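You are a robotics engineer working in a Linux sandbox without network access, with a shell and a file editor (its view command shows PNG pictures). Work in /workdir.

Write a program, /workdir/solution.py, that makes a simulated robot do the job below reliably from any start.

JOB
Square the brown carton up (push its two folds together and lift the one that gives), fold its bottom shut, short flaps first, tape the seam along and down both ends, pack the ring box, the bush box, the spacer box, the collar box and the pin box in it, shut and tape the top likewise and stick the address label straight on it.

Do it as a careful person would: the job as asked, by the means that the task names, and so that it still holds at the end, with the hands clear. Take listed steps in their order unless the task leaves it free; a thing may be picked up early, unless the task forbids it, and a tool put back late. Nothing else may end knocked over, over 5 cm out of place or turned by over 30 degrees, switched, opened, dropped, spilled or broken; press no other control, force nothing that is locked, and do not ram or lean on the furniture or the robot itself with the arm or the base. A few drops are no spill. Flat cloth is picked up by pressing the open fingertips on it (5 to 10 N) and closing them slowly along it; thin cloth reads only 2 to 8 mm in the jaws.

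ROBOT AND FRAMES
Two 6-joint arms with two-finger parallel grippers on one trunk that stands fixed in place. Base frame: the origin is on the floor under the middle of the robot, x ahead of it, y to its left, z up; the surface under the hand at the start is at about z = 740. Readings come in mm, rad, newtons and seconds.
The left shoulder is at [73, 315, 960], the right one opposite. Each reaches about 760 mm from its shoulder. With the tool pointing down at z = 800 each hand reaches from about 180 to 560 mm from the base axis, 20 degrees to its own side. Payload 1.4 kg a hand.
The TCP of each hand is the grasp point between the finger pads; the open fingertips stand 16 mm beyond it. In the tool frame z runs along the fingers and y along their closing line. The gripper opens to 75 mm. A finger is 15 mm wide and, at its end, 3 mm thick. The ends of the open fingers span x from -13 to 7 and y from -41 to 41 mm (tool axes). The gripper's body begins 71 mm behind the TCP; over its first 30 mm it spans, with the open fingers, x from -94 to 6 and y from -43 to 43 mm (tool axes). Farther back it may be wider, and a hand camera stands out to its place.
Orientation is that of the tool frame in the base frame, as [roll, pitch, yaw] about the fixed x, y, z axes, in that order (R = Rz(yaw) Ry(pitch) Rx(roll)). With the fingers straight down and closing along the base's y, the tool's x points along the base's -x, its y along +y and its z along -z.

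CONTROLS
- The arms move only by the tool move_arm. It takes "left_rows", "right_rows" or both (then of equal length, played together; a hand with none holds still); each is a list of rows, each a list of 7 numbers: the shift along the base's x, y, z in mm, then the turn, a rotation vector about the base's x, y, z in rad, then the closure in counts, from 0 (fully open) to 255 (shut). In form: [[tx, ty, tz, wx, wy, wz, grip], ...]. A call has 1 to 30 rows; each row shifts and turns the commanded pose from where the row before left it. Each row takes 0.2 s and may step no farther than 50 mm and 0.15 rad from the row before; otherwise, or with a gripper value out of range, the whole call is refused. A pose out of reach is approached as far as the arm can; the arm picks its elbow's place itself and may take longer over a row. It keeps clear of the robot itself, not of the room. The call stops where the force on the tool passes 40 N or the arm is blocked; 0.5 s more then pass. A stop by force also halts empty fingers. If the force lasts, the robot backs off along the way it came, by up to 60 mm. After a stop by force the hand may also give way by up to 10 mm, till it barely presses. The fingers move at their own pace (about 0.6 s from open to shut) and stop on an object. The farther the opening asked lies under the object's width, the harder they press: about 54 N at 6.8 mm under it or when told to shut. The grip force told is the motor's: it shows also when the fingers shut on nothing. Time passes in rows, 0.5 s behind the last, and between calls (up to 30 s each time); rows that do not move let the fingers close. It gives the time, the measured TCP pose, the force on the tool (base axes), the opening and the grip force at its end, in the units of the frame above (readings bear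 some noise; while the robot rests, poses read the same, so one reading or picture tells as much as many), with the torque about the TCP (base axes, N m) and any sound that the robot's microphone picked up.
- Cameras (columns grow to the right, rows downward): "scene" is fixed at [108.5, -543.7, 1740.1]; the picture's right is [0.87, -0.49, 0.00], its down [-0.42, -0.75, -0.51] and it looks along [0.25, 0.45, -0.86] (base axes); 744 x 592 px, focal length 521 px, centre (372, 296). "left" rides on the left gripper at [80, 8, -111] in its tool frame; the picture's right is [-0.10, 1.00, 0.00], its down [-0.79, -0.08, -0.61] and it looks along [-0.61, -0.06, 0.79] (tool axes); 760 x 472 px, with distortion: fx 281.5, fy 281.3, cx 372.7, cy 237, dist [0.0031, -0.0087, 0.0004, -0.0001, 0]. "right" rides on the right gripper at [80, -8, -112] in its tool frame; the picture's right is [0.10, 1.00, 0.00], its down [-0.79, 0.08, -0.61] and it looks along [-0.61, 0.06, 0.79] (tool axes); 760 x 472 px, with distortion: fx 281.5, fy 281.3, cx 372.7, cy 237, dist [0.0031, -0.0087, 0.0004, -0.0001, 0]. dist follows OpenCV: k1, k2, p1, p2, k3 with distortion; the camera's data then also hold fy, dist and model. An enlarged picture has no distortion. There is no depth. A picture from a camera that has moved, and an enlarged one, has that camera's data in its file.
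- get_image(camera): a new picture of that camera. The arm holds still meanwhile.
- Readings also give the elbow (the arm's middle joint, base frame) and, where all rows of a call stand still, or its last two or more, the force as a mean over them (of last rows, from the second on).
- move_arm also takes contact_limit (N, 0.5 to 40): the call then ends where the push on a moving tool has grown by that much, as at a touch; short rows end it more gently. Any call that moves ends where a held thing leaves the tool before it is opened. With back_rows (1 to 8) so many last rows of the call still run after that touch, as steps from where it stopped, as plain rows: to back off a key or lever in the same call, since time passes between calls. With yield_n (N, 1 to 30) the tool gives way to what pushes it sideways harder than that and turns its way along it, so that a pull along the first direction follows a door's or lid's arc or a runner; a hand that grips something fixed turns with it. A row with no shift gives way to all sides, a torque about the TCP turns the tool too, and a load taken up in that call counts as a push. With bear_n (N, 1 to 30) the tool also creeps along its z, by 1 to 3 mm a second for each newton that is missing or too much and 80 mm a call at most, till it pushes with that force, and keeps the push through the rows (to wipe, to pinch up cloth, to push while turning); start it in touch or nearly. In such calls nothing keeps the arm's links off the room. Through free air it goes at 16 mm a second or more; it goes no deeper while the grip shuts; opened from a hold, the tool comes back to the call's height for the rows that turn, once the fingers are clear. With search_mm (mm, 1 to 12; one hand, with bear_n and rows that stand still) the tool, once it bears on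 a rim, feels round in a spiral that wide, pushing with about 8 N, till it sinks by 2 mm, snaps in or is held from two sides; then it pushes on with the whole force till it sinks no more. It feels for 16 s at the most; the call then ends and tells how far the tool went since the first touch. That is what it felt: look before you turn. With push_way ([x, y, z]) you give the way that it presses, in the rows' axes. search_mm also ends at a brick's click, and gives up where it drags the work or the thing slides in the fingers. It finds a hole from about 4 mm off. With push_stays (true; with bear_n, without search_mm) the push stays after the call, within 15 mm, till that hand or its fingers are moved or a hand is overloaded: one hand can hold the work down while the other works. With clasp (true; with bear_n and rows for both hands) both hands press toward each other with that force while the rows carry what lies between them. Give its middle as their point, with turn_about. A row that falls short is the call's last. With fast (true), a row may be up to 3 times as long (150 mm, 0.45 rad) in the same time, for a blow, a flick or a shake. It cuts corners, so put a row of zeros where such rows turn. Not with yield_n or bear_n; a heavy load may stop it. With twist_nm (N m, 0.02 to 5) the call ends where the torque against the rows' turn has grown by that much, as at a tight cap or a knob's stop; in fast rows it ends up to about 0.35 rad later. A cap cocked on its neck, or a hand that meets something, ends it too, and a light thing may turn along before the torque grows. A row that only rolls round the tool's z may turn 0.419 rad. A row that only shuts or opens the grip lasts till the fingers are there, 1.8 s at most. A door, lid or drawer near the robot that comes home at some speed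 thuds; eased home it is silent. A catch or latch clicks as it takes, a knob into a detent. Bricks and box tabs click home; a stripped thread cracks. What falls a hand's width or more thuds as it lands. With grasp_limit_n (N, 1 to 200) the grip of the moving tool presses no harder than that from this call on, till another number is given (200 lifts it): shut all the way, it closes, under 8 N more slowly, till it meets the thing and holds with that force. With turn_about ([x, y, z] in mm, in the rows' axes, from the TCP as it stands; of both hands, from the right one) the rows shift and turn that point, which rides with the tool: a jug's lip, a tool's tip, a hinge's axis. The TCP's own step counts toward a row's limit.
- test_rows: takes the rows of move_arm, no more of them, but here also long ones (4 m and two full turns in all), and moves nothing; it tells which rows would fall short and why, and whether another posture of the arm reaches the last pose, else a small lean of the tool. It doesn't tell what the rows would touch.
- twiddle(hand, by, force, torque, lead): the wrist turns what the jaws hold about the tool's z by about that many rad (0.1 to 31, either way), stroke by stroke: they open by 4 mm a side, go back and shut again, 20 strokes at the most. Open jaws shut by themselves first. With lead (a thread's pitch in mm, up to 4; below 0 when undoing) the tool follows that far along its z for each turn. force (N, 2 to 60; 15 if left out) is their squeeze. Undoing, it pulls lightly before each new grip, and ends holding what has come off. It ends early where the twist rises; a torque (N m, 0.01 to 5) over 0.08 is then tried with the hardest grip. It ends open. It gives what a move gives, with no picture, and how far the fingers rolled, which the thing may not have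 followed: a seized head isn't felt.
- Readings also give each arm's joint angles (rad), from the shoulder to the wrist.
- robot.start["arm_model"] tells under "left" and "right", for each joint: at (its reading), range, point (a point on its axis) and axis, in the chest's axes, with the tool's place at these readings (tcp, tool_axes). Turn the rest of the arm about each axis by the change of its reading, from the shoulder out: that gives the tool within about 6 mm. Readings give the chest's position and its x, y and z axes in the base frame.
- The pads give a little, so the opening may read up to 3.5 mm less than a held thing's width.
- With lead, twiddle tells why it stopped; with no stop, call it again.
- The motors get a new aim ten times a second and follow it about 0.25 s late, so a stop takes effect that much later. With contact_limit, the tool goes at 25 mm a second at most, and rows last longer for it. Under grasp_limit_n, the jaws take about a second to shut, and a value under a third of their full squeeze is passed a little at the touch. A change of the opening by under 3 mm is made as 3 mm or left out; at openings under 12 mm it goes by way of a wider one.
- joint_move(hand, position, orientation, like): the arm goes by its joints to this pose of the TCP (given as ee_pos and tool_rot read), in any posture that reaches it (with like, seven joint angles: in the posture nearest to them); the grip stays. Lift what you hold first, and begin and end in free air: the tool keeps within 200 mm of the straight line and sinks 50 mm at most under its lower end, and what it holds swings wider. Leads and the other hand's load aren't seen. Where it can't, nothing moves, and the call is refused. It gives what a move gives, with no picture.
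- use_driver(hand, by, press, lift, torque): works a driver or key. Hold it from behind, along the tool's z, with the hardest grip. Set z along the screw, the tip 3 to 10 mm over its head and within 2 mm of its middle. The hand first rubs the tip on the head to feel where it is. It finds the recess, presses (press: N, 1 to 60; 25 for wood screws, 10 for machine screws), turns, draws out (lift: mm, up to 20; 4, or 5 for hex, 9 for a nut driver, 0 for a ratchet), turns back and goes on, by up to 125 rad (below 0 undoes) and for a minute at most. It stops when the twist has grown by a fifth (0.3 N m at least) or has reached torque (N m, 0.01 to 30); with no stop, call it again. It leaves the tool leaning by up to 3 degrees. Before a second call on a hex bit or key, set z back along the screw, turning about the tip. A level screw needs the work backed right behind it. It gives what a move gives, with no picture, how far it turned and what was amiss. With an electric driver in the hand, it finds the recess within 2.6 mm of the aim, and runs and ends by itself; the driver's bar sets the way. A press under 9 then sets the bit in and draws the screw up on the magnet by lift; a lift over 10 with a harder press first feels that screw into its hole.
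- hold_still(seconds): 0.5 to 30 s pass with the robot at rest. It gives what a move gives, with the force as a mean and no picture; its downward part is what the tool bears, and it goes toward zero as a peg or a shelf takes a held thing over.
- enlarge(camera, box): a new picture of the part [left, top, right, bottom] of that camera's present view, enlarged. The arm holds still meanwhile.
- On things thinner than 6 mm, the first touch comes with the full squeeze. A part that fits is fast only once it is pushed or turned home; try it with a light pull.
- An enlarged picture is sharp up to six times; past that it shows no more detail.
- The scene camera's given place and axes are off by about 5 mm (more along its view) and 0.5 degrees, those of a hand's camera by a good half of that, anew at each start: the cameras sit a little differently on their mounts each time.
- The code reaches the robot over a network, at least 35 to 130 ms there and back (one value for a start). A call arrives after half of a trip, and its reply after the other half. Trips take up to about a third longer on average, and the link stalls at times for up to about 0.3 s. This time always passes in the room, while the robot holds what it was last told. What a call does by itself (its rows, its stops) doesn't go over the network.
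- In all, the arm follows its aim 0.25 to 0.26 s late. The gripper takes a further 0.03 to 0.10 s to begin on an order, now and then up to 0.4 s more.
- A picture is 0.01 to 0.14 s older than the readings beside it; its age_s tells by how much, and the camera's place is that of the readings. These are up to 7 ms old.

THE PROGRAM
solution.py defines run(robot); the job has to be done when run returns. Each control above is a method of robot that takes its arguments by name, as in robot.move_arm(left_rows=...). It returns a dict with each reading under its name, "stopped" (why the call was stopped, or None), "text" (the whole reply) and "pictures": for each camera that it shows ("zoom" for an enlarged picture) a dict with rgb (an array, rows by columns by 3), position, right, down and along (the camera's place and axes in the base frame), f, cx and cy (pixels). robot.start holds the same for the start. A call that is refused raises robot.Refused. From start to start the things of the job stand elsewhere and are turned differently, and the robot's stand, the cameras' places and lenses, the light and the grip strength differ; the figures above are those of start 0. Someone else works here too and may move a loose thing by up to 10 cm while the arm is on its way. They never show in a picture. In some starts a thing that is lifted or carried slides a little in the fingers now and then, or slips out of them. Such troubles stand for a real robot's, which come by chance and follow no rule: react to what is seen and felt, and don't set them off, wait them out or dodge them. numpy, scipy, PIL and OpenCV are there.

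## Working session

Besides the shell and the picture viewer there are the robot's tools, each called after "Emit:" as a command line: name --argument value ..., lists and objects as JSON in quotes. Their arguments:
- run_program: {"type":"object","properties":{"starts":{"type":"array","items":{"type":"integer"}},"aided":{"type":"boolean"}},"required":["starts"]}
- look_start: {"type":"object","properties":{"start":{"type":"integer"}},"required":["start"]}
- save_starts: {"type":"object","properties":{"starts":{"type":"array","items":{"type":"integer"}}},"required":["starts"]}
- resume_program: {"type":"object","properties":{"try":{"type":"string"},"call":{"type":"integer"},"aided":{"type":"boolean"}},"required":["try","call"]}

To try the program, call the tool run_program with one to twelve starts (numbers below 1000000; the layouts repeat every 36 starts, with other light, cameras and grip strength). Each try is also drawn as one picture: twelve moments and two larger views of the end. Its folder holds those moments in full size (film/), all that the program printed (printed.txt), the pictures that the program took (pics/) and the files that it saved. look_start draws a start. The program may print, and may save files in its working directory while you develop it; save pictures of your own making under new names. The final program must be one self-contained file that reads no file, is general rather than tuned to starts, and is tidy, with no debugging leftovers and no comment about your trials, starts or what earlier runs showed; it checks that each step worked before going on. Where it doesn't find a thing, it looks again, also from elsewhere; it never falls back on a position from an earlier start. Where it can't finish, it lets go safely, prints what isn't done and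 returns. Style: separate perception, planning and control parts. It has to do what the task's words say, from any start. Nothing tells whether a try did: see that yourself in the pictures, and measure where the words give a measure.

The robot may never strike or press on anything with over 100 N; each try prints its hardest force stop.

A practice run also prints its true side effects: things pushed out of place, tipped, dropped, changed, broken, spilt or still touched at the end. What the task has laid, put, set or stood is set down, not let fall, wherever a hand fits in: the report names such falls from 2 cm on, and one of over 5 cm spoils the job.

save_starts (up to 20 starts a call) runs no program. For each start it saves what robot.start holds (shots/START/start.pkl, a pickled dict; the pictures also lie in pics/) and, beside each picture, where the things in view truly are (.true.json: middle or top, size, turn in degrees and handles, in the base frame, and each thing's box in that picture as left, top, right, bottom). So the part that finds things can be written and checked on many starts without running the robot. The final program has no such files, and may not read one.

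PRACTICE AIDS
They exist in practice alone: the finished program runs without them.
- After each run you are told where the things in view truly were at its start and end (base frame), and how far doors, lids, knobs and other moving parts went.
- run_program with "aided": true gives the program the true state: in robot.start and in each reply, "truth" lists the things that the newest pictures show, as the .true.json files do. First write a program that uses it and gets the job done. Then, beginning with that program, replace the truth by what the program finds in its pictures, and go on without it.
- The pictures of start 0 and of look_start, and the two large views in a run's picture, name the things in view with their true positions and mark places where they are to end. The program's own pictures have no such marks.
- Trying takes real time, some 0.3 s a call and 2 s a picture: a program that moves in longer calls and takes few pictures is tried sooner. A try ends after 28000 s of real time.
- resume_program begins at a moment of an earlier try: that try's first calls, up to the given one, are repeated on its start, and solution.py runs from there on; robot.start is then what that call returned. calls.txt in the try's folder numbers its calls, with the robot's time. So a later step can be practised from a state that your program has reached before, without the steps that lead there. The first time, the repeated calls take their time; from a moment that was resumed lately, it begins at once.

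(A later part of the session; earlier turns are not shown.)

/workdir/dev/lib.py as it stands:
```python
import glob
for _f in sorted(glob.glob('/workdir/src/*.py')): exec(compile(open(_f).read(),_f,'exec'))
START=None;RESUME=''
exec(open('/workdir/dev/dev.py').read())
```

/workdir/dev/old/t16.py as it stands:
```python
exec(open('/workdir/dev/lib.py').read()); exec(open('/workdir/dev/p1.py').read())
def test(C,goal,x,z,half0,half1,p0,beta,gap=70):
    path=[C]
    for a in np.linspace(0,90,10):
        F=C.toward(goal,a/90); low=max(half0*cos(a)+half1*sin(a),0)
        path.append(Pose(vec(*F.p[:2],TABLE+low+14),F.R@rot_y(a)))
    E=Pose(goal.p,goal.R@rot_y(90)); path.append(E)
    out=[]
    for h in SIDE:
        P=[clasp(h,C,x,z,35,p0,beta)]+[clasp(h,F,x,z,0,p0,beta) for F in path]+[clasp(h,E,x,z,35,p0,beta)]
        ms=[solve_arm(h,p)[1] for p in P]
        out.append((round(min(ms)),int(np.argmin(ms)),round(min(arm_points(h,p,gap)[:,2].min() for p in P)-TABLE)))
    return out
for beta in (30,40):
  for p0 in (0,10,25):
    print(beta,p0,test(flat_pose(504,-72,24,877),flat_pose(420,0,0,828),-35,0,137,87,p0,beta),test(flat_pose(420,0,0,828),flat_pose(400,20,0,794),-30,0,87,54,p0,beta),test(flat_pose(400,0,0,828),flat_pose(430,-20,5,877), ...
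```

```bash
cd /workdir; ls; ls src dev; wc -l src/*.py; cat src/10_geom.py
```

```text
dev
pics
runs
shots
solution.py
src
start0
view
dev:
ba.py
ba2.py
ba3.py
ba4.pkl
ba4.py
ba4_a.pkl
ba4_b.pkl
ba5.py
base.py
build.py
dev.py
e1.py
e10.py
e11.py
e2.py
e3.py
e4.py
e5.py
e6.py
e7.py
e8.py
e9.py
kin0.py
last.py
lay.py
lib.py
mont.py
old
rect.py
summ.py
surv.py
t1.py
t10.py
t11.py
t12.py
t13.py
t14.py
t15.py
t16.py
t2.py
t3.py
t4.py
t5.py
t6.py
t7.py
t8.py
t9.py
t_kin.py
truth.pkl

src:
10_geom.py
15_shapes.py
20_views.py
22_fitting.py
24_things.py
30_plan.py
32_carton_plan.py
40_ctrl.py
50_moves.py
60_job.py
  183 src/10_geom.py
  185 src/15_shapes.py
  174 src/20_views.py
  209 src/22_fitting.py
   71 src/24_things.py
   82 src/30_plan.py
   83 src/32_carton_plan.py
  247 src/40_ctrl.py
   81 src/50_moves.py
   39 src/60_job.py
 1354 total
import math
from collections import namedtuple
from itertools import combinations, product

import cv2
import numpy as np
from scipy import ndimage, sparse
from scipy.optimize import least_squares
from scipy.spatial.transform import Rotation

# =============================================================================
# Geometry and arm kinematics (mm, base frame)
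# =============================================================================

TABLE = 740.0
SIDE = {'left': 1.0, 'right': -1.0}
OTHER = {'left': 'right', 'right': 'left'}
rad, deg = math.radians, math.degrees


class Trouble(Exception):
    """A step could not be done or did not check out."""


class Stopped(Trouble):
    """The robot ended a move early."""


def vec(*values):
    return np.array(values, float)


def norm(v):
    return float(np.linalg.norm(v))


def unit(v):
    return np.asarray(v, float) / norm(v)


def sin(degrees):
    return math.sin(rad(degrees))


def cos(degrees):
    return math.cos(rad(degrees))


def wrap(angle, period=360.0):
    return (angle + period / 2) % period - period / 2


def rot_x(degrees):
    c, s = cos(degrees), sin(degrees)
    return np.array([[1, 0, 0], [0, c, -s], [0, s, c]])


def rot_y(degrees):
    c, s = cos(degrees), sin(degrees)
    return np.array([[c, 0, s], [0, 1, 0], [-s, 0, c]])


def rot_z(degrees):
    c, s = cos(degrees), sin(degrees)
    return np.array([[c, -s, 0], [s, c, 0], [0, 0, 1]])


def to_rotvec(R):
    return Rotation.from_matrix(R).as_rotvec()


def from_rotvec(w):
    return Rotation.from_rotvec(w).as_matrix()


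def axes(z, x):
    """The rotation whose z is the given way and whose x is nearest to the other."""
    z = unit(z)
    x = unit(np.asarray(x, float) - z * (np.asarray(x, float) @ z))
    return np.column_stack([x, np.cross(z, x), z])


DOWN = np.diag([-1.0, 1.0, -1.0])
UP = vec(0, 0, 1)


class Pose(namedtuple('Pose', 'p R')):
    """A rigid frame: origin p and axes R."""

    def __matmul__(self, other):
        return Pose(self.p + self.R @ other.p, self.R @ other.R)

    def at(self, *point):
        """Local point(s) in the outer frame."""
        local = np.asarray(point if len(point) == 3 else point[0], float)
        return self.p + local @ self.R.T

    def local(self, point):
        return (np.asarray(point, float) - self.p) @ self.R

    def inverse(self):
        return Pose(-self.R.T @ self.p, self.R.T)

    def shifted(self, *shift):
        return Pose(self.p + np.asarray(shift if len(shift) == 3 else shift[0], float), self.R)

    def backed(self, distance):
        return Pose(self.p - distance * self.R[:, 2], self.R)

    def toward(self, other, share):
        turn = to_rotvec(other.R @ self.R.T)
        return Pose(self.p + share * (other.p - self.p), from_rotvec(share * turn) @ self.R)

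    def gap(self, other):
        """Distance (mm) and angle (degrees) to another frame."""
        return norm(other.p - self.p), deg(norm(to_rotvec(other.R @ self.R.T)))

    @property
    def yaw(self):
        return deg(math.atan2(self.R[1, 0], self.R[0, 0]))


def flat_pose(x, y, yaw, z=TABLE):
    return Pose(vec(x, y, z), rot_z(yaw))


def placed(point, R, tool_point):
    """The tool pose with axes R that has its own tool_point at point."""
    return Pose(np.asarray(point, float) - R @ np.asarray(tool_point, float), R)


LIMITS = np.degrees([[-2.58, 3.02], [-1.536, 2.059], [0.035, 3.054],
                     [-1.536, 1.536], [0.035, 3.107], [-2.059, 2.059]])
UPPER_ARM, FOREARM, WRIST = 264.0, vec(245, 0, 60), 74.0
WRIST_TO_TCP = vec(44, 0, 166.3)
TOOL_AT_ZERO = np.array([[0, 0, 1.0], [0, 1, 0], [-1, 0, 0]])


def arm_links(hand, q):
    """Frames of the upper arm, forearm, wrist link, wrist and tool for joint angles in degrees."""
    s = SIDE[hand]
    R = rot_z(-s * q[0])
    upper = Pose(vec(60, 300 * s, 960) + 20 * R[:, 0], R @ rot_y(q[1]))
    fore = Pose(upper.at(0, 0, UPPER_ARM), upper.R @ rot_y(q[2] - 90))
    link = Pose(fore.at(FOREARM), fore.R @ rot_y(q[3]))
    wrist = Pose(link.at(WRIST, 0, 0), link.R @ rot_z(s * (q[4] - 90)))
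    R = wrist.R @ rot_x(-s * q[5]) @ TOOL_AT_ZERO
    return upper, fore, link, wrist, Pose(wrist.p + R @ WRIST_TO_TCP, R)


def tool_pose(hand, q):
    return arm_links(hand, q)[-1]


def solve_arm(hand, pose):
    """Joint angles for a tool pose and the margin to the nearest limit, below 0 if out of reach."""
    s = SIDE[hand]
    wrist = pose.p - pose.R @ WRIST_TO_TCP - vec(60, 300 * s, 960)
    swing = deg(math.atan2(wrist[1], wrist[0]))
    wrist = rot_z(-swing) @ wrist - vec(20, 0, 0)
    R = rot_z(-swing) @ pose.R
    sideways = deg(math.asin(min(1.0, max(-1.0, R[1, 2]))))
    pitch = deg(math.atan2(-R[2, 2], R[0, 2]))
    pitch += 360 if pitch < -115 else 0
    rest = (rot_y(pitch) @ rot_z(sideways)).T @ R @ TOOL_AT_ZERO.T
    roll = deg(math.atan2(rest[2, 1], rest[1, 1]))
    joint = wrist - WRIST * vec(cos(pitch), 0, -sin(pitch))
    span, fore = math.hypot(joint[0], joint[2]), norm(FOREARM)
    bend = deg(math.acos(min(1.0, max(-1.0, (span ** 2 - UPPER_ARM ** 2 - fore ** 2) / (2 * UPPER_ARM * fore)))))
    lift = deg(math.atan2(joint[0], joint[2]) - math.atan2(fore * sin(bend), UPPER_ARM + fore * cos(bend)))
    elbow = bend + deg(math.atan2(FOREARM[2], FOREARM[0]))
    q = vec(-s * swing, lift, elbow, pitch + 90 - lift - elbow, s * sideways + 90, -s * roll)
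    return q, min((q - LIMITS[:, 0]).min(), (LIMITS[:, 1] - q).min(), (UPPER_ARM + fore - span) / 1.5)


def jacobian(hand, q):
    """Tool motion (m, rad) for each radian of each joint."""
    s = SIDE[hand]
    upper, fore, link, wrist, tool = arm_links(hand, q)
    ways = [-s * UP, upper.R[:, 1], fore.R[:, 1], link.R[:, 1], s * link.R[:, 2], -s * wrist.R[:, 0]]
    points = [vec(60, 300 * s, 0), upper.p, fore.p, link.p, wrist.p, wrist.p]
    return np.array([np.r_[np.cross(w, tool.p - p) / 1000, w] for w, p in zip(ways, points)]).T
```

```bash
cd /workdir; cat src/20_views.py; cat dev/surv.py; cat dev/t16.py
```

```text
# =============================================================================
# Perception: pictures, and where the hand cameras truly are
# =============================================================================

GRIPPER_OUTLINE = np.array([[130, 472], [130, 320], [282, 180], [468, 180], [620, 320], [620, 472]])


class View:
    """An undistorted picture of a hand's camera."""

    def __init__(self, hand, picture, read, bend):
        self.hand, self.read, self.bend = hand, read, bend      # joint readings, and the joints' known give
        self.f, self.centre = picture['f'], vec(picture['cx'], picture['cy']) - 0.5
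        lens = np.array([[self.f, 0, self.centre[0]], [0, picture.get('fy', self.f), self.centre[1]], [0, 0, 1]])
        pinhole = np.array([[self.f, 0, self.centre[0]], [0, self.f, self.centre[1]], [0, 0, 1]])
        rgb = np.asarray(picture['rgb'], np.uint8)
        maps = cv2.initUndistortRectifyMap(lens, vec(*picture.get('dist', [0] * 5)), None, pinhole,
                                           rgb.shape[1::-1], cv2.CV_32FC1)
        self.rgb = cv2.remap(rgb, *maps, cv2.INTER_CUBIC, borderMode=cv2.BORDER_REPLICATE)
        self.usable = np.zeros(rgb.shape[:2], np.uint8)
        self.usable[3:-3, 3:-3] = 1
        cv2.fillPoly(self.usable, [GRIPPER_OUTLINE], 0)
        self.pose = Pose(vec(*picture['position']), axes(picture['along'], picture['right']))
        self.mount = tool_pose(hand, read).inverse() @ self.pose
        self.tints = self.shades = None
        self.arms = []      # the other arm, which may stand in the way

    def project(self, points):
        """Pixels of the points; those behind the camera fall far outside."""
        local = self.pose.local(points)
        depth = local[..., 2:]
        return np.where(depth > 5, self.centre + self.f * local[..., :2] / np.maximum(depth, 5), -1e4)

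    def rays(self, pixels):
        flat = (np.asarray(pixels, float) - self.centre) / self.f
        return np.concatenate([flat, np.ones_like(flat[..., :1])], axis=-1) @ self.pose.R.T

    def on_level(self, pixels, z):
        rays = self.rays(pixels)
        return self.pose.p + rays * (z - self.pose.p[2]) / np.minimum(rays[..., 2:], -1e-6)

    def shows(self, pixels):
        return sample(self.usable, pixels, cv2.INTER_NEAREST) > 0


def sample(image, pixels, how=cv2.INTER_LINEAR):
    """The image's values at pixels given in an array of any shape; 0 outside."""
    flat = np.asarray(pixels, np.float32).reshape(-1, 2)
    padded = np.zeros((-(-max(len(flat), 1) // 1024) * 1024, 2), np.float32)
    padded[:len(flat)] = flat
    values = cv2.remap(image, padded.reshape(-1, 1024, 2), None, how)
    return values.reshape((-1,) + image.shape[2:])[:len(flat)].reshape(np.shape(pixels)[:-1] + image.shape[2:])


def features(view):
    """Places (on the plane at unit depth) and descriptors of the view's features."""
    grey = cv2.cvtColor(view.rgb, cv2.COLOR_RGB2GRAY)
    grey = cv2.convertScaleAbs(grey, alpha=230.0 / max(np.percentile(grey, 99), 60))
    points, codes = cv2.SIFT_create(2000, contrastThreshold=0.014).detectAndCompute(grey, view.usable)
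    if not points:
        return np.zeros((0, 2)), np.zeros((0, 128), np.float32)
    places = (np.array([point.pt for point in points]) - 0.25 - view.centre) / view.f
    return places, np.sqrt(codes / (codes.sum(axis=1, keepdims=True) + 1e-6))


def matches(first, second):
    """Index pairs of the features that two views have in common."""
    if min(len(first[0]), len(second[0])) < 12:
        return []
    likeness = first[1] @ second[1].T
    rows, best = np.arange(len(likeness)), likeness.argmax(axis=1)
    top, mutual = likeness[rows, best].copy(), likeness.argmax(axis=0)[best] == rows
    likeness[rows, best] = 0
    kept = rows[mutual & (1 - top < 0.55 * (1 - likeness.max(axis=1)))]
    if len(kept) < 10:
        return []
    _, fitting = cv2.findEssentialMat(first[0][kept], second[0][best[kept]], np.eye(3), cv2.RANSAC, 0.999, 0.004)
    kept = [] if fitting is None or fitting.sum() < 10 else kept[fitting.ravel() > 0]
    return [(i, best[i]) for i in kept]


def track_features(views):
    """For each sighting of a feature that three or more views show: its view, its feature and its place."""
    found = [features(view) for view in views]
    firsts = np.cumsum([0] + [len(places) for places, _ in found])
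    links = np.array([(firsts[a] + i, firsts[b] + j) for a, b in combinations(range(len(views)), 2)
                      for i, j in matches(found[a], found[b])]).reshape(-1, 2)
    graph = sparse.coo_matrix((np.ones(len(links)), links.T), shape=(firsts[-1],) * 2)
    feature = sparse.csgraph.connected_components(graph, directed=False)[1]
    view = np.repeat(np.arange(len(views)), np.diff(firsts))
    _, pair, repeats = np.unique(feature * len(views) + view, return_inverse=True, return_counts=True)
    kept = repeats[pair] == 1
    kept &= np.bincount(feature, kept)[feature] >= 3
    places = np.vstack([places for places, _ in found])
    return view[kept], np.unique(feature[kept], return_inverse=True)[1], places[kept]


class Bundle:
    """Features seen from several views, as a measure of how well the views' poses fit together."""

    def __init__(self, views):
        self.views = views
        self.view, self.feature, places = track_features(views)
        rays = np.column_stack([places, np.ones(len(places))])
        self.rays = rays / np.linalg.norm(rays, axis=1, keepdims=True)
        self.trust, self.depth = np.ones(len(rays)), np.full(len(rays), 500.0)
        self.points = self.errors = None

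    def summed(self, index, values):
        total = np.zeros((index.max() + 1,) + values.shape[1:])
        np.add.at(total, index, values)
        return total

    def equations(self, tolerance):
        """Normal equations for a shift and turn of each view, with the features' points eliminated."""
        count, focal = len(self.views), self.views[0].f
        eyes = np.array([view.pose.p for view in self.views])[self.view]
        ways = np.einsum('nij,nj->ni', np.array([view.pose.R for view in self.views])[self.view], self.rays)
        across = np.eye(3) - ways[:, :, None] * ways[:, None, :]
        for _ in range(3):
            weight = across * (self.trust * (focal / self.depth / tolerance) ** 2)[:, None, None]
            spread = np.linalg.inv(self.summed(self.feature, weight) + 1e-9 * np.eye(3))
            self.points = (spread @ self.summed(self.feature, weight @ eyes[..., None]))[..., 0]
            sight = self.points[self.feature] - eyes
            ahead = (sight * ways).sum(axis=1)
            self.depth = np.maximum(ahead, 100)
            self.errors = np.linalg.norm(sight - ways * ahead[:, None], axis=1) * focal / self.depth
            self.trust = np.where(ahead > 100, 1, 1e-3) / (1 + (self.errors / tolerance) ** 2) + 1e-6
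        motion = np.concatenate([np.broadcast_to(-np.eye(3), across.shape), np.cross(np.eye(3), sight[:, None])], axis=2)
        weighted = motion.transpose(0, 2, 1) @ weight
        coupling = np.zeros((count, len(spread), 6, 3))
        coupling[self.view, self.feature] = weighted
        left, right = (part.transpose(0, 2, 1, 3).reshape(6 * count, -1) for part in (coupling @ spread, coupling))
        normal, slope = -left @ right.T, np.zeros(6 * count)
        for i in range(count):
            own, rows = self.view == i, slice(6 * i, 6 * i + 6)
            normal[rows, rows] += (weighted[own] @ motion[own]).sum(axis=0)
            slope[rows] = (weighted[own] @ sight[own][..., None]).sum(axis=0)[:, 0]
        return normal, slope

    def sure_points(self):
        return self.points[np.bincount(self.feature, self.errors < 1.0) >= 3]


FAULT_SIZES = vec(1.2, 0.6, 0.7, 2, 2, 2.2, 2.2, 2.2, 2.2, 0.2, 0.2, 0.2)     # joints, camera's shift and turn
PLAY_SIZES = vec(0.05, 0.05, 0.05, 0.07, 0.07, 0.07)


def camera_pose(view, fault, play=0.0):
    """Where a view was taken from, given the faults of its arm's joints and of its camera's mount."""
    mount = Pose(view.mount.p + fault[6:9], from_rotvec(np.radians(fault[9:])) @ view.mount.R)
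    return tool_pose(view.hand, view.read + view.bend + fault[:6] + play) @ mount


def calibrate(views):
    """Each hand's faults such that the views agree, and the features' points. The views are put right."""
    bundle, hands = Bundle(views), list(SIDE)
    sizes = np.concatenate([FAULT_SIZES] * 2 + [PLAY_SIZES] * len(views))
    values = np.zeros(len(sizes))
    for tolerance in (20, 10, 5, 3, 2, 1, 1, 0.7, 0.7, 0.7, 0.7):
        effect = np.zeros((6 * len(views), len(values)))
        for i, view in enumerate(views):
            own, play = 12 * hands.index(view.hand) + np.arange(12), 24 + 6 * i + np.arange(6)
            view.pose = camera_pose(view, values[own], values[play])
            moved = [camera_pose(view, values[own] + step, values[play]) for step in 1e-3 * np.eye(12)]
            rates = 1e3 * np.array([np.r_[pose.p - view.pose.p, to_rotvec(pose.R @ view.pose.R.T)] for pose in moved]).T
            effect[6 * i:6 * i + 6, own], effect[6 * i:6 * i + 6, play] = rates, rates[:, :6]
        normal, slope = bundle.equations(tolerance)
        values -= np.linalg.solve(effect.T @ normal @ effect + np.diag(sizes ** -2), effect.T @ slope + values / sizes ** 2)
    if len(bundle.sure_points()) < 100:
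        raise Trouble('the pictures do not fit together')
    return {hand: values[12 * i:12 * i + 12] for i, hand in enumerate(hands)}, bundle.sure_points()
exec(open('/workdir/dev/lib.py').read())
import json,time
from PIL import Image
def loadpic(f):
    p=json.load(open(f[:-4]+'.json')); p['rgb']=np.array(Image.open(f).convert('RGB')); return p
def survey(run):
    log,calls=pickle.load(open(run+'/log.pkl','rb')); st=unplain(pickle.loads(log[max(log)]))
    fs=sorted(f for f in glob.glob(run+'/pics/*.png') if '/000_' not in f); V=[]
    for (h,read,lead),f in zip(st['mem']['views'],fs):
        assert h in f
        v=View(h,loadpic(f),read,-BACKLASH*np.clip(lead/0.3,-1,1)-weight_torques(h,read)*JOINT_FLEX); v.lead=lead; v.file=f; V.append(v)
    return V
TRUTH=pickle.load(open('/workdir/dev/truth.pkl','rb'))

def calibrated(s,runs='06[0-9]'):
    run=sorted(glob.glob('/workdir/runs/%s_start%d'%(runs,s)))[-1]; V=survey(run); f=run+'/cal.pkl'
    if not os.path.exists(f):
        faults,pts=calibrate(V); pickle.dump((faults,pts,[tuple(v.pose) for v in V]),open(f,'wb'))
    faults,pts,P=pickle.load(open(f,'rb'))
    for v,p in zip(V,P): v.pose=Pose(*p)
    return V,faults,pts

GUN={0:(451,-323,-11),3:(422,-331,-9),4:(491,-278,1),6:(484,-373,-3),7:(503,-326,15),8:(375,-278,1),12:(499,-273,5),13:(399,-273,5),16:(421,-307,-8),17:(499,-323,5),19:(522,-284,12)}
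for _s,_t in TRUTH['red tape gun'].items(): GUN[_s]=(*_t['centre'][:2],_t['yaw'])
HAVE=sorted({int(f.split('start')[1].split('/')[0]) for f in glob.glob('/workdir/runs/06*/pics/05*_left.png')})

def ready(s):
    V,faults,pts=calibrated(s)
    for h in SIDE:
        W=[v for v in V if v.hand==h]; u=table_tint(W)
        for v in W: balance(v,u)
    for i,v in enumerate(V): o=V[i^1]; v.arms=arm_solids(o.hand,o.read+faults[o.hand][:6],75)
    return V,faults,pts
def tpose(n,s,dyaw=0): t=TRUTH[n][s]; return flat_pose(*t['centre'][:2],t['yaw']+dyaw,t['centre'][2]),vec(*t['size'])
exec(open('/workdir/dev/surv.py').read())
def err(P,T,per=180): return '  none         ' if P is None else '%4.1f %4.1f %4.1f |'%(*(P.p-T.p)[:2],wrap(P.yaw-T.yaw,per))
for s in map(int,sys.argv[1:]):
    V,_,pts=ready(s); t=time.time(); K=find_flat(V); o='%2d K '%s+err(K,tpose('brown carton',s,90)[0])
    F=find_label(V); o+=' L '+err(F,tpose('address label',s,90)[0]); G=find_gun(V); R={'K':K,'F':F,'G':G}
    o+=' G '+(err(G,flat_pose(*GUN[s],769)@Pose(vec(-93,-17.5,0),np.eye(3)),360) if s in GUN else '  ?            |')
    for n in BOXES:
        B=find_box(V,n,hiders=feeder_solids(F)); o+=' '+n[0]+' '+err(B and B.pose,tpose(n,s,90)[0]); R[n]=B and B.pose
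    print(o,'%.0fs'%(time.time()-t),flush=True); pickle.dump(plain(R),open('/workdir/view/found%d.pkl'%s,'wb'))
```

```bash
cd /workdir; cat src/15_shapes.py src/22_fitting.py src/24_things.py
```

```text
# =============================================================================
# Shapes: the arms as points, things as blocks and drums
# =============================================================================

class Block(namedtuple('Block', 'pose half')):
    def distance(self, points):
        d = np.abs(self.pose.local(points)) - self.half
        return np.linalg.norm(np.maximum(d, 0), axis=-1) + np.minimum(d.max(axis=-1), 0)

    @property
    def reach(self):
        return norm(self.half)

    def points(self, step=16.0):
        return self.pose.at(shell(-self.half, self.half, step))


class Drum(namedtuple('Drum', 'pose radius half')):
    def distance(self, points):
        p = self.pose.local(points)
        d = np.stack([np.hypot(p[..., 0], p[..., 1]) - self.radius, np.abs(p[..., 2]) - self.half], axis=-1)
        return np.linalg.norm(np.maximum(d, 0), axis=-1) + np.minimum(d.max(axis=-1), 0)

    @property
    def reach(self):
        return math.hypot(self.radius, self.half)

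    def points(self, step=16.0):
        count = max(6, int(2 * math.pi * self.radius / step))
        return self.pose.at(np.vstack([ring((0, 0, z), self.radius, count)
                                       for z in np.linspace(-self.half, self.half, int(2 * self.half / step) + 2)]))


def block(pose, low, high):
    low, high = vec(*low), vec(*high)
    return Block(Pose(pose.at((low + high) / 2), pose.R), np.abs(high - low) / 2)


def drum(pose, centre, radius, half):
    return Drum(Pose(pose.at(centre), pose.R), radius, half)


def shell(low, high, step=16.0):
    """Points on the faces of a box."""
    ticks = [np.linspace(a, b, int(math.ceil(abs(b - a) / step)) + 1) for a, b in zip(low, high)]
    grid = np.stack(np.meshgrid(*ticks, indexing='ij'), axis=-1).reshape(-1, 3)
    return grid[(np.isclose(grid, low) | np.isclose(grid, high)).any(axis=1)]


def ring(centre, radius, count=12):
    a = np.linspace(0, 2 * math.pi, count, endpoint=False)
    return np.asarray(centre, float) + radius * np.column_stack([np.cos(a), np.sin(a), 0 * a])


def points_of(solids, step=16.0):
    return np.vstack([solid.points(step) for solid in solids])


def clearance(points, solids, far=80.0):
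    """Least distance of the points from the solids; no more than far."""
    low, high = points.min(axis=0), points.max(axis=0)
    for solid in solids:
        if norm(solid.pose.p - np.clip(solid.pose.p, low, high)) - solid.reach < far:
            far = min(far, float(solid.distance(points).min()))
    return far


ORIGIN = Pose(np.zeros(3), np.eye(3))
STAND = [block(ORIGIN, (-70, -430, 792), (170, 430, 852)), drum(ORIGIN, (-20, 0, 1200), 45, 400)]
TIP = vec(0, 0, 16)
FINGER_SECTIONS = ((16, -9, 3), (8, -17, 5.5), (0, -25, 8), (-10, -35, 11), (-20, -45, 15),
                   (-30, -57, 19), (-40, -75, 23), (-52, -97, 23))        # z, least x, thickness
FINGER = np.vstack([shell((x, 0, z), (6, t, z), 14.0) for z, x, t in FINGER_SECTIONS])


def palm_solids(tool):
    return [block(tool, (-97, -43, -82), (5, 43, -55)), block(tool, (0, -8, -126), (66, 8, -112)),
            block(tool, (66, -20, -132), (98, 20, -102)), drum(tool, (-44, 0, -140), 32, 58)]


def link_solids(links):
    upper, fore, link = links[:3]
    return [block(link, (WRIST - 36, -30, 25), (WRIST + 36, 30, 95)), block(fore, (0, -32, 25), (275, 32, 95)),
            block(upper, (-32, -36, -30), (32, 36, 295))]


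PALM = points_of(palm_solids(ORIGIN), 20.0)
LINK_POINTS = [solid.points(34.0) for solid in link_solids([ORIGIN] * 3)]


def hand_points(gap):
    """The gripper and its camera in the tool frame."""
    finger = FINGER + (0, gap / 2, 0)
    return np.vstack([finger, finger * (1, -1, 1), PALM])


def arm_points(hand, q, on_tool):
    """The whole arm in the base frame, with on_tool as the points that ride on the tool."""
    upper, fore, link, _, tool = arm_links(hand, q)
    return np.vstack([tool.at(on_tool)] + [frame.at(points) for frame, points in zip((link, fore, upper), LINK_POINTS)])


def arm_solids(hand, q, gap):
    links = arm_links(hand, q)
    fingers = [block(links[-1], (x, side * gap / 2, top), (6, side * (gap / 2 + thick), end))
               for top, end, x, thick in ((-5, 16, -24, 8), (-30, -5, -52, 17), (-55, -30, -92, 23))
               for side in (1, -1)]
    return link_solids(links) + palm_solids(links[-1]) + fingers


# ----------------------------------------------------------------------------- the things of the job

LENGTH, WIDTH, DEPTH, FLAP, CARD = 240.0, 170.0, 101.0, 86.0, 3.7
ENDS, SIDES = ('left', 'right'), ('near', 'far')
FLAP_TURN = {'far': 0, 'left': 90, 'near': 180, 'right': 270}
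SHUT_FLAPS = dict.fromkeys(FLAP_TURN, 90.0)
STRAIGHT_FLAPS = dict.fromkeys(FLAP_TURN, 0.0)


class Carton(namedtuple('Carton', 'pose upper lower')):
    """The squared carton. Its frame lies amid the walls: x across, y along, z toward the upper flaps.

    A flap's angle is 0 in line with its wall and 90 when shut."""

    def panels(self):
        """Walls and flaps by name."""
        out = {}
        for name, turn in FLAP_TURN.items():
            away, half = (LENGTH / 2, WIDTH / 2) if name in ENDS else (WIDTH / 2, LENGTH / 2)
            wall = self.pose @ Pose(rot_z(turn) @ vec(away + 0.8, 0, 0), rot_z(turn))
            out[name] = block(wall, (-CARD / 2, -half - 1, -DEPTH / 2), (CARD / 2, half + 1, DEPTH / 2))
            hinge = DEPTH / 2 - (CARD if name in ENDS else 0)
            for end, way, angles in (('upper', 1, self.upper), ('lower', -1, self.lower)):
                flap = wall @ Pose(vec(0, 0, way * hinge), rot_y(-way * angles[name]))
                out[end + ' ' + name] = block(flap, (-CARD / 2, 2 - half, 0), (CARD / 2, half - 2, way * FLAP))
        return out

    def solids(self):
        return list(self.panels().values())

    def at(self, pose):
        return self._replace(pose=pose)

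    def bent(self, **angles):
        return self._replace(upper={**self.upper, **angles})

    def rested(self):
        """The same carton with its lowest point on the table."""
        low = min(panel.points(1e3)[:, 2].min() for panel in self.solids())
        return self.at(self.pose.shifted(0, 0, TABLE - low))

    @property
    def rim(self):
        """The frame at the hinges of the upper short flaps."""
        return Pose(self.pose.at(0, 0, DEPTH / 2 - CARD), self.pose.R)

    @property
    def seam(self):
        """The frame on the shut upper flaps, x along the seam toward the left."""
        return Pose(self.pose.at(0, 0, DEPTH / 2 + CARD / 2), self.pose.R @ rot_z(90))


def flat_solids(flat):
    """The flat carton; its frame lies amid the long wall on the table, y toward the left."""
    return [block(flat, (-137, -290, 0), (137, 121, 9))]


LABEL_HALF, LABEL_HEIGHT = vec(57, 38, 0.2), TABLE + 75


def feeder_solids(label):
    return [block(label, (-35, -60, -75), (86, 60, 0)), block(label, (-57, -38, -1), (57, 38, 1))]


GUN_ROLL, ROLLER, ROLLER_RADIUS = vec(131, 26, 0), vec(235, -33, 0), 12.0
GUN_HEIGHT, GUN_WEIGHT, GUN_MIDDLE = 29.0, 4.0, vec(100, 15, 0)


def gun_solids(gun):
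    """The tape gun; its frame lies amid the handle, x toward the head, y toward the roll."""
    return [block(gun, (-60, -10, -18), (65, 10, 18)), drum(gun, GUN_ROLL, 54, 27),
            drum(gun, ROLLER, ROLLER_RADIUS, 28), block(gun, (65, -32, -29), (230, 0, -25)),
            block(gun, (180, -30, -25), (226, -5, 25))]


# =============================================================================
# Perception: colours, and shapes fitted to edges
# =============================================================================

HUES = {'card': (-51, 22, 0.17, 0.62), 'tape': (-60, 20, 0.55, 3), 'yellow': (-80, 20, 0.6, 3),
        'red': (-4, 22, 0.45, 3), 'blue': (142, 28, 0.35, 3), 'green': (-157, 28, 0.35, 3)}     # hue, give, saturations


def ramp(values, low, high):
    return np.clip((values - low) / (high - low), 0, 1)


def raw_tints(view):
    """Red to green, blue to green and brightness of each pixel, as logarithms."""
    red, green, blue = cv2.split(np.log(cv2.GaussianBlur(view.rgb, (0, 0), 0.8).astype(np.float32) + 6))
    return cv2.merge([red - green, blue - green, green])


def table_samples(view):
    """The tints of pixels that may show bare table."""
    pixels = np.mgrid[4:view.rgb.shape[1]:6, 4:view.rgb.shape[0]:6].reshape(2, -1).T
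    places, tints = view.on_level(pixels, TABLE), sample(raw_tints(view), pixels)
    return tints[view.shows(pixels) & (np.abs(places[:, 0] - 450) < 200) & (np.abs(places[:, 1]) < 560)
                 & (np.hypot(tints[:, 0], tints[:, 1] + 0.08) < 0.25)]


def table_tint(views):
    return np.median(np.vstack([table_samples(view) for view in views]), axis=0)


def balance(view, usual):
    """Measure the view's tints from the table's, which is about the usual one."""
    samples, grey = table_samples(view), usual
    for width in (1.5, 1.0, 0.8, 0.8):
        weights = np.exp(-0.5 * (((samples - grey) / (width * vec(0.07, 0.08, 0.2))) ** 2).sum(axis=1))
        grey = (weights @ samples + 10 * usual) / (weights.sum() + 10)
    view.tints = raw_tints(view) - grey.astype(np.float32)
    view.shades = cv2.GaussianBlur(view.rgb.astype(np.float32), (0, 0), 0.6) / np.float32(math.exp(grey[2]))


def likeness(tints, colour):
    """How much tints are of the named colour, from 0 to 1."""
    saturation, light = np.hypot(tints[..., 0], tints[..., 1]), tints[..., 2]
    if colour == 'white':
        return ramp(saturation, 0.22, 0.12) * ramp(light, 0.08, 0.25)
    if colour == 'dark':
        return ramp(saturation, 0.4, 0.25) * ramp(light, -0.25, -0.45)
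    if colour == 'table':
        return ramp(saturation, 0.13, 0.08) * ramp(np.abs(light + 0.08), 0.38, 0.28)
    hue, give, least, most = HUES[colour]
    off = np.abs(wrap(np.degrees(np.arctan2(tints[..., 1], tints[..., 0])) - hue))
    return ramp(off, 1.4 * give, 0.7 * give) * ramp(saturation, 0.7 * least, 1.2 * least) * ramp(saturation, 1.2 * most, 0.85 * most)


def hidden(eye, points, solids):
    """Which of the points the solids hide from the eye."""
    out = np.zeros(points.shape[:-1], bool)
    short = 1 - 2.5 / np.linalg.norm(points - eye, axis=-1)
    for solid in solids:
        half = solid.half if isinstance(solid, Block) else vec(0.85 * solid.radius, 0.85 * solid.radius, solid.half)
        half, start = half - np.minimum(0.6, half / 2), solid.pose.local(eye)
        way = solid.pose.local(points) - start
        way[np.abs(way) < 1e-9] = 1e-9
        a, b = (-half - start) / way, (half - start) / way
        out |= np.maximum(np.minimum(a, b).max(axis=-1), 0) < np.minimum(np.maximum(a, b).min(axis=-1), short)
    return out


def colour_at(views, points, colour, hiders=(), unseen=0.0):
    """The mean likeness to a colour of each point, over the views that show it."""
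    total, weight = np.full(points.shape[:-1], 0.02 * unseen), np.full(points.shape[:-1], 0.02)
    for view in views:
        pixels, sight = view.project(points), view.pose.p - points
        distance = np.linalg.norm(sight, axis=-1)
        good = view.shows(pixels) * ramp(sight[..., 2] / distance, 0.2, 0.8) * np.minimum(400 / distance, 1.3)
        good *= ~hidden(view.pose.p, points, hiders + view.arms) if hiders else 1
        total += good * likeness(sample(view.tints, pixels), colour)
        weight += good
    return total / weight


def level_grid(low, high, z, step):
    x, y = np.mgrid[low[0]:high[0]:step, low[1]:high[1]:step]
    return np.stack([x, y, np.full(x.shape, float(z))], axis=-1)


def patch(low, high, step=4.0):
    return level_grid(low, np.add(high, 0.1), 0, step).reshape(-1, 3)


def frame_around(half_x, half_y):
    """Points in a band round a rectangle."""
    points = patch((-half_x - 13, -half_y - 13), (half_x + 13, half_y + 13))
    return points[(np.abs(points[:, 0]) > half_x + 4) | (np.abs(points[:, 1]) > half_y + 4)]


def best_matches(views, pattern, low, high, yaws, count=3, step=3.0):
    """The places (x, y, yaw) between low and high where the table best shows a pattern.

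    The pattern lists patches: their height, colour, weight and points."""
    border = step * int(max(np.linalg.norm(points, axis=1).max() for *_, points in pattern) / step + 2)
    grid = {z: level_grid(np.subtract(low, border), np.add(high, border), z, step) for z, *_ in pattern}
    maps = {key: colour_at(views, grid[key[0]], key[1]).astype(np.float32) for key in {part[:2] for part in pattern}}
    reach, scores = int(border / step), []
    for yaw in yaws:
        score = 0
        for z, colour, weight, points in pattern:
            stencil = np.zeros((2 * reach + 1,) * 2, np.float32)
            np.add.at(stencil, tuple(np.rint(points @ rot_z(yaw).T / step + reach).astype(int).T[:2]), weight / len(points))
            score = score + cv2.matchTemplate(maps[z, colour], stencil, cv2.TM_CCORR)
        scores.append(score)
    best, turn = np.max(scores, axis=0), np.argmax(scores, axis=0)
    peaks = np.argwhere(best == ndimage.maximum_filter(best, int(40 / step)))
    peaks = sorted(map(tuple, peaks), key=lambda peak: -best[peak])[:count]
    return [(best[peak], vec(low[0] + step * peak[0], low[1] + step * peak[1], yaws[turn[peak]])) for peak in peaks]


def edge_points(solid, step):
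    """Points on a solid's edges in its own frame, each with its edge's way, its two faces and its least width."""
    if isinstance(solid, Drum):
        out = ring((0, 0, 0), 1.0, int(6.3 * solid.radius / step))
        return np.array([np.r_[solid.radius * way + solid.half * UP, np.cross(UP, way), UP, way, 20] for way in out])
    rows, ways = [], np.eye(3)
    for axis, first, second in product(range(3), (1, -1), (1, -1)):
        a, b, half = ways[(axis + 1) % 3] * first, ways[(axis + 2) % 3] * second, solid.half
        if half[axis] > 5:
            width = 2 * min(half[(axis + 1) % 3], half[(axis + 2) % 3])
            rows += [np.r_[(a + b) * half + t * ways[axis], ways[axis], a, b, width]
                     for t in np.linspace(4 - half[axis], half[axis] - 4, int(2 * half[axis] / step) + 1)]
    return np.array(rows)


def edges_in(view, solids, samples, hiders):
    """Which of the solids' edge points the view shows, with their pixels and the ways across them."""
    points, ways, facing = [], [], []
    for solid, rows in zip(solids, samples):
        sight = solid.pose.local(view.pose.p) - rows[:, :3]
        first, second = (sight * rows[:, 6:9]).sum(axis=1) > 0, (sight * rows[:, 9:12]).sum(axis=1) > 0
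        facing.append((first != second) | (first & (rows[:, 12] > 15)))
        points.append(solid.pose.at(rows[:, :3]))
        ways.append(rows[:, 3:6] @ solid.pose.R.T)
    points, ways = np.vstack(points), np.vstack(ways)
    pixels = view.project(points)
    index = np.flatnonzero(np.concatenate(facing) & view.shows(pixels))
    index = index[~hidden(view.pose.p, points[index], list(solids) + list(hiders) + view.arms)]
    along = view.project(points[index] + ways[index]) - pixels[index]
    across = along[:, ::-1] * (1, -1) / (np.linalg.norm(along, axis=1, keepdims=True) + 1e-9)
    return index, pixels[index], across


def edge_strengths(view, pixels, across, offsets):
    """How sharply the colour changes across an edge at each of the offsets from it."""
    line = pixels[:, None] + across[:, None] * offsets[:, None]
    along = across[:, None, ::-1] * (1, -1)
    change = sum(sample(view.shades, line + t * along + across[:, None]) - sample(view.shades, line + t * along - across[:, None])
                 for t in (-2, 0, 2))
    return np.linalg.norm(change, axis=-1) / 3 * view.shows(line)


def edge_support(views, solids, hiders=(), step=8.0, give=1.0):
    """How clearly the views show the solids' edges, from 0 to 1, and at how many points that was tried."""
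    samples, found = [edge_points(solid, step) for solid in solids], [np.zeros(0)]
    for view in views:
        _, pixels, across = edges_in(view, solids, samples, hiders)
        found.append(ramp(edge_strengths(view, pixels, across, give * vec(-1, 0, 1)).max(axis=1), 0.04, 0.2))
    found = np.concatenate(found)
    return found.sum() / (len(found) + 3), len(found)


def fit_edges(views, build, start, leeway, hiders=(), reaches=(8, 6, 4, 3, 2, 2), step=8.0):
    """The values near start for which the solids build(values) lie on the views' edges. Reaches are in mm."""
    values, leeway = np.array(start, float), np.asarray(leeway, float)
    samples = [edge_points(solid, step) for solid in build(values)]

    def points_for(trial):
        return np.vstack([solid.pose.at(rows[:, :3]) for solid, rows in zip(build(trial), samples)])

    for reach in reaches:
        solids, points = build(values), points_for(values)
        moved = np.array([points_for(values + nudge) for nudge in 0.1 * np.eye(len(values))])
        rates, misses, weights, widths = [], [], [], []
        for view in views:
            index, pixels, across = edges_in(view, solids, samples, hiders)
            if len(index) < 4:
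                continue
            width = max(2.0, reach * view.f / np.median(view.pose.local(points[index])[:, 2]))
            offsets = np.linspace(-width, width, 2 * int(width * 2) + 1)
            strength = edge_strengths(view, pixels, across, offsets)
            inner = strength[:, 1:-1]
            peaks = (inner >= strength[:, :-2]) & (inner > strength[:, 2:])
            merit = peaks * ramp(inner, 0.04, 0.3) * np.exp(-(offsets[1:-1] / width) ** 2)
            rows, best = np.arange(len(index)), merit.argmax(axis=1)
            a, b, c = (strength[rows, best + k] for k in range(3))
            misses.append(offsets[best + 1] + (offsets[1] - offsets[0]) * np.clip((c - a) / (2 * (2 * b - a - c) + 1e-9), -1, 1))
            rates.append(10 * ((view.project(moved[:, index]) - pixels) * across).sum(axis=-1).T)
            weights.append(merit[rows, best])
            widths.append(np.full(len(index), width))
        if not rates:
            break
        rates, misses, weights, widths = (np.concatenate(part) for part in (rates, misses, weights, widths))
        change = np.zeros(len(values))
        for _ in range(4):
            trust = 0.1 * weights / (1 + (3 * (misses - rates @ change) / widths) ** 2)
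            change = np.linalg.solve(rates.T @ (rates * trust[:, None]) + np.diag(leeway ** -2),
                                     rates.T @ (trust * misses) + (start - values) / leeway ** 2)
        values += change
    return values


# =============================================================================
# Perception: the things on the table
# =============================================================================

BOXES = {'ring box': ('blue', (72, 54, 40)), 'bush box': ('yellow', (70, 48, 34)), 'spacer box': ('green', (66, 46, 30)),
         'collar box': ('white', (64, 50, 32)), 'pin box': ('red', (70, 40, 28))}
BENCH = (vec(190, -660), vec(760, 660))        # where things are looked for


def found(views, pattern, build, yaws, region, hiders=(), least=0.6):
    """The place (x, y, yaw) of a thing that shows as a pattern of colours and has the edges of build(place)."""
    best = (0, None)
    for score, start in best_matches(views, pattern, *region, yaws):
        if score > max(least, best[0] - 1):
            place = fit_edges(views, build, start, (10, 10, 10), hiders)
            support, count = edge_support(views, build(place), hiders)
            best = max(best, ((score + support) * (support > 0.4 and count > 12), place), key=lambda option: option[0])
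    return best[1]


def find_flat(views, region=BENCH):
    """The frame of the flat carton."""
    middle = vec(0, -85, 0)
    pattern = [(TABLE + 10, 'card', 1.0, patch((-132, -200), (132, 200), 8)), (TABLE + 10, 'card', -1.0, frame_around(137, 205))]

    def frame(place):
        return flat_pose(*place) @ Pose(-middle, np.eye(3))

    place = found(views, pattern, lambda place: flat_solids(frame(place)), np.arange(-60, 61, 2.0), region)
    return None if place is None else frame(place)


def box_on_table(place, size):
    return Block(flat_pose(*place, TABLE + size[2] / 2), vec(*size) / 2)


def find_box(views, name, region=BENCH, hiders=()):
    """The box as a block whose x is its longer level side."""
    colour, size = BOXES[name]
    x, y, top = size[0] / 2, size[1] / 2, TABLE + size[2]
    ends = patch((0.58 * x, 3 - y), (x - 3, y - 3), 3)
    pattern = [(top, colour, 0.8, np.vstack([ends, -ends])), (top, colour, -0.5, frame_around(x, y)),
               (top, 'white', 0.35, patch((-0.4 * x, 6 - y), (0.4 * x, y - 6), 3))]
    place = found(views, pattern, lambda place: [box_on_table(place, size)], np.arange(0, 180, 7.5), region, hiders, 0.5)
    return None if place is None else box_on_table(place, size)


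def find_gun(views, region=BENCH, yaws=np.arange(-180, 180, 4.0)):
    """The frame of the tape gun as it lies on its side."""
    top, hub = TABLE + GUN_HEIGHT + 26, vec(*GUN_ROLL[:2], 0)
    pattern = [(top, 'red', 0.4, ring(hub, 24, 24)), (top, 'tape', 0.3, ring(hub, 45, 36)),
               (top - 10, 'red', 0.4, patch((-54, -4), (54, 4)))]

    def build(place):
        gun = flat_pose(*place, TABLE + GUN_HEIGHT)
        return gun_solids(gun)[:2] + [drum(gun, GUN_ROLL, 36, 27)]

    place = found(views, pattern, build, yaws, region)
    return None if place is None else flat_pose(*place, TABLE + GUN_HEIGHT)


def find_label(views, region=BENCH):
    """The frame of the label on its feeder, x away from its free end."""
    sides = patch((-25, 44), (75, 54))
    pattern = [(LABEL_HEIGHT, 'white', 0.8, patch((-52, -34), (52, 34))),
               (LABEL_HEIGHT, 'dark', 0.5, np.vstack([sides, sides * (1, -1, 1), patch((63, -50), (80, 50))]))]
    place = found(views, pattern, lambda place: [Block(flat_pose(*place, LABEL_HEIGHT), LABEL_HALF)],
                  np.arange(-90, 90, 4.0), region)
    return None if place is None else flat_pose(*place, LABEL_HEIGHT)
```

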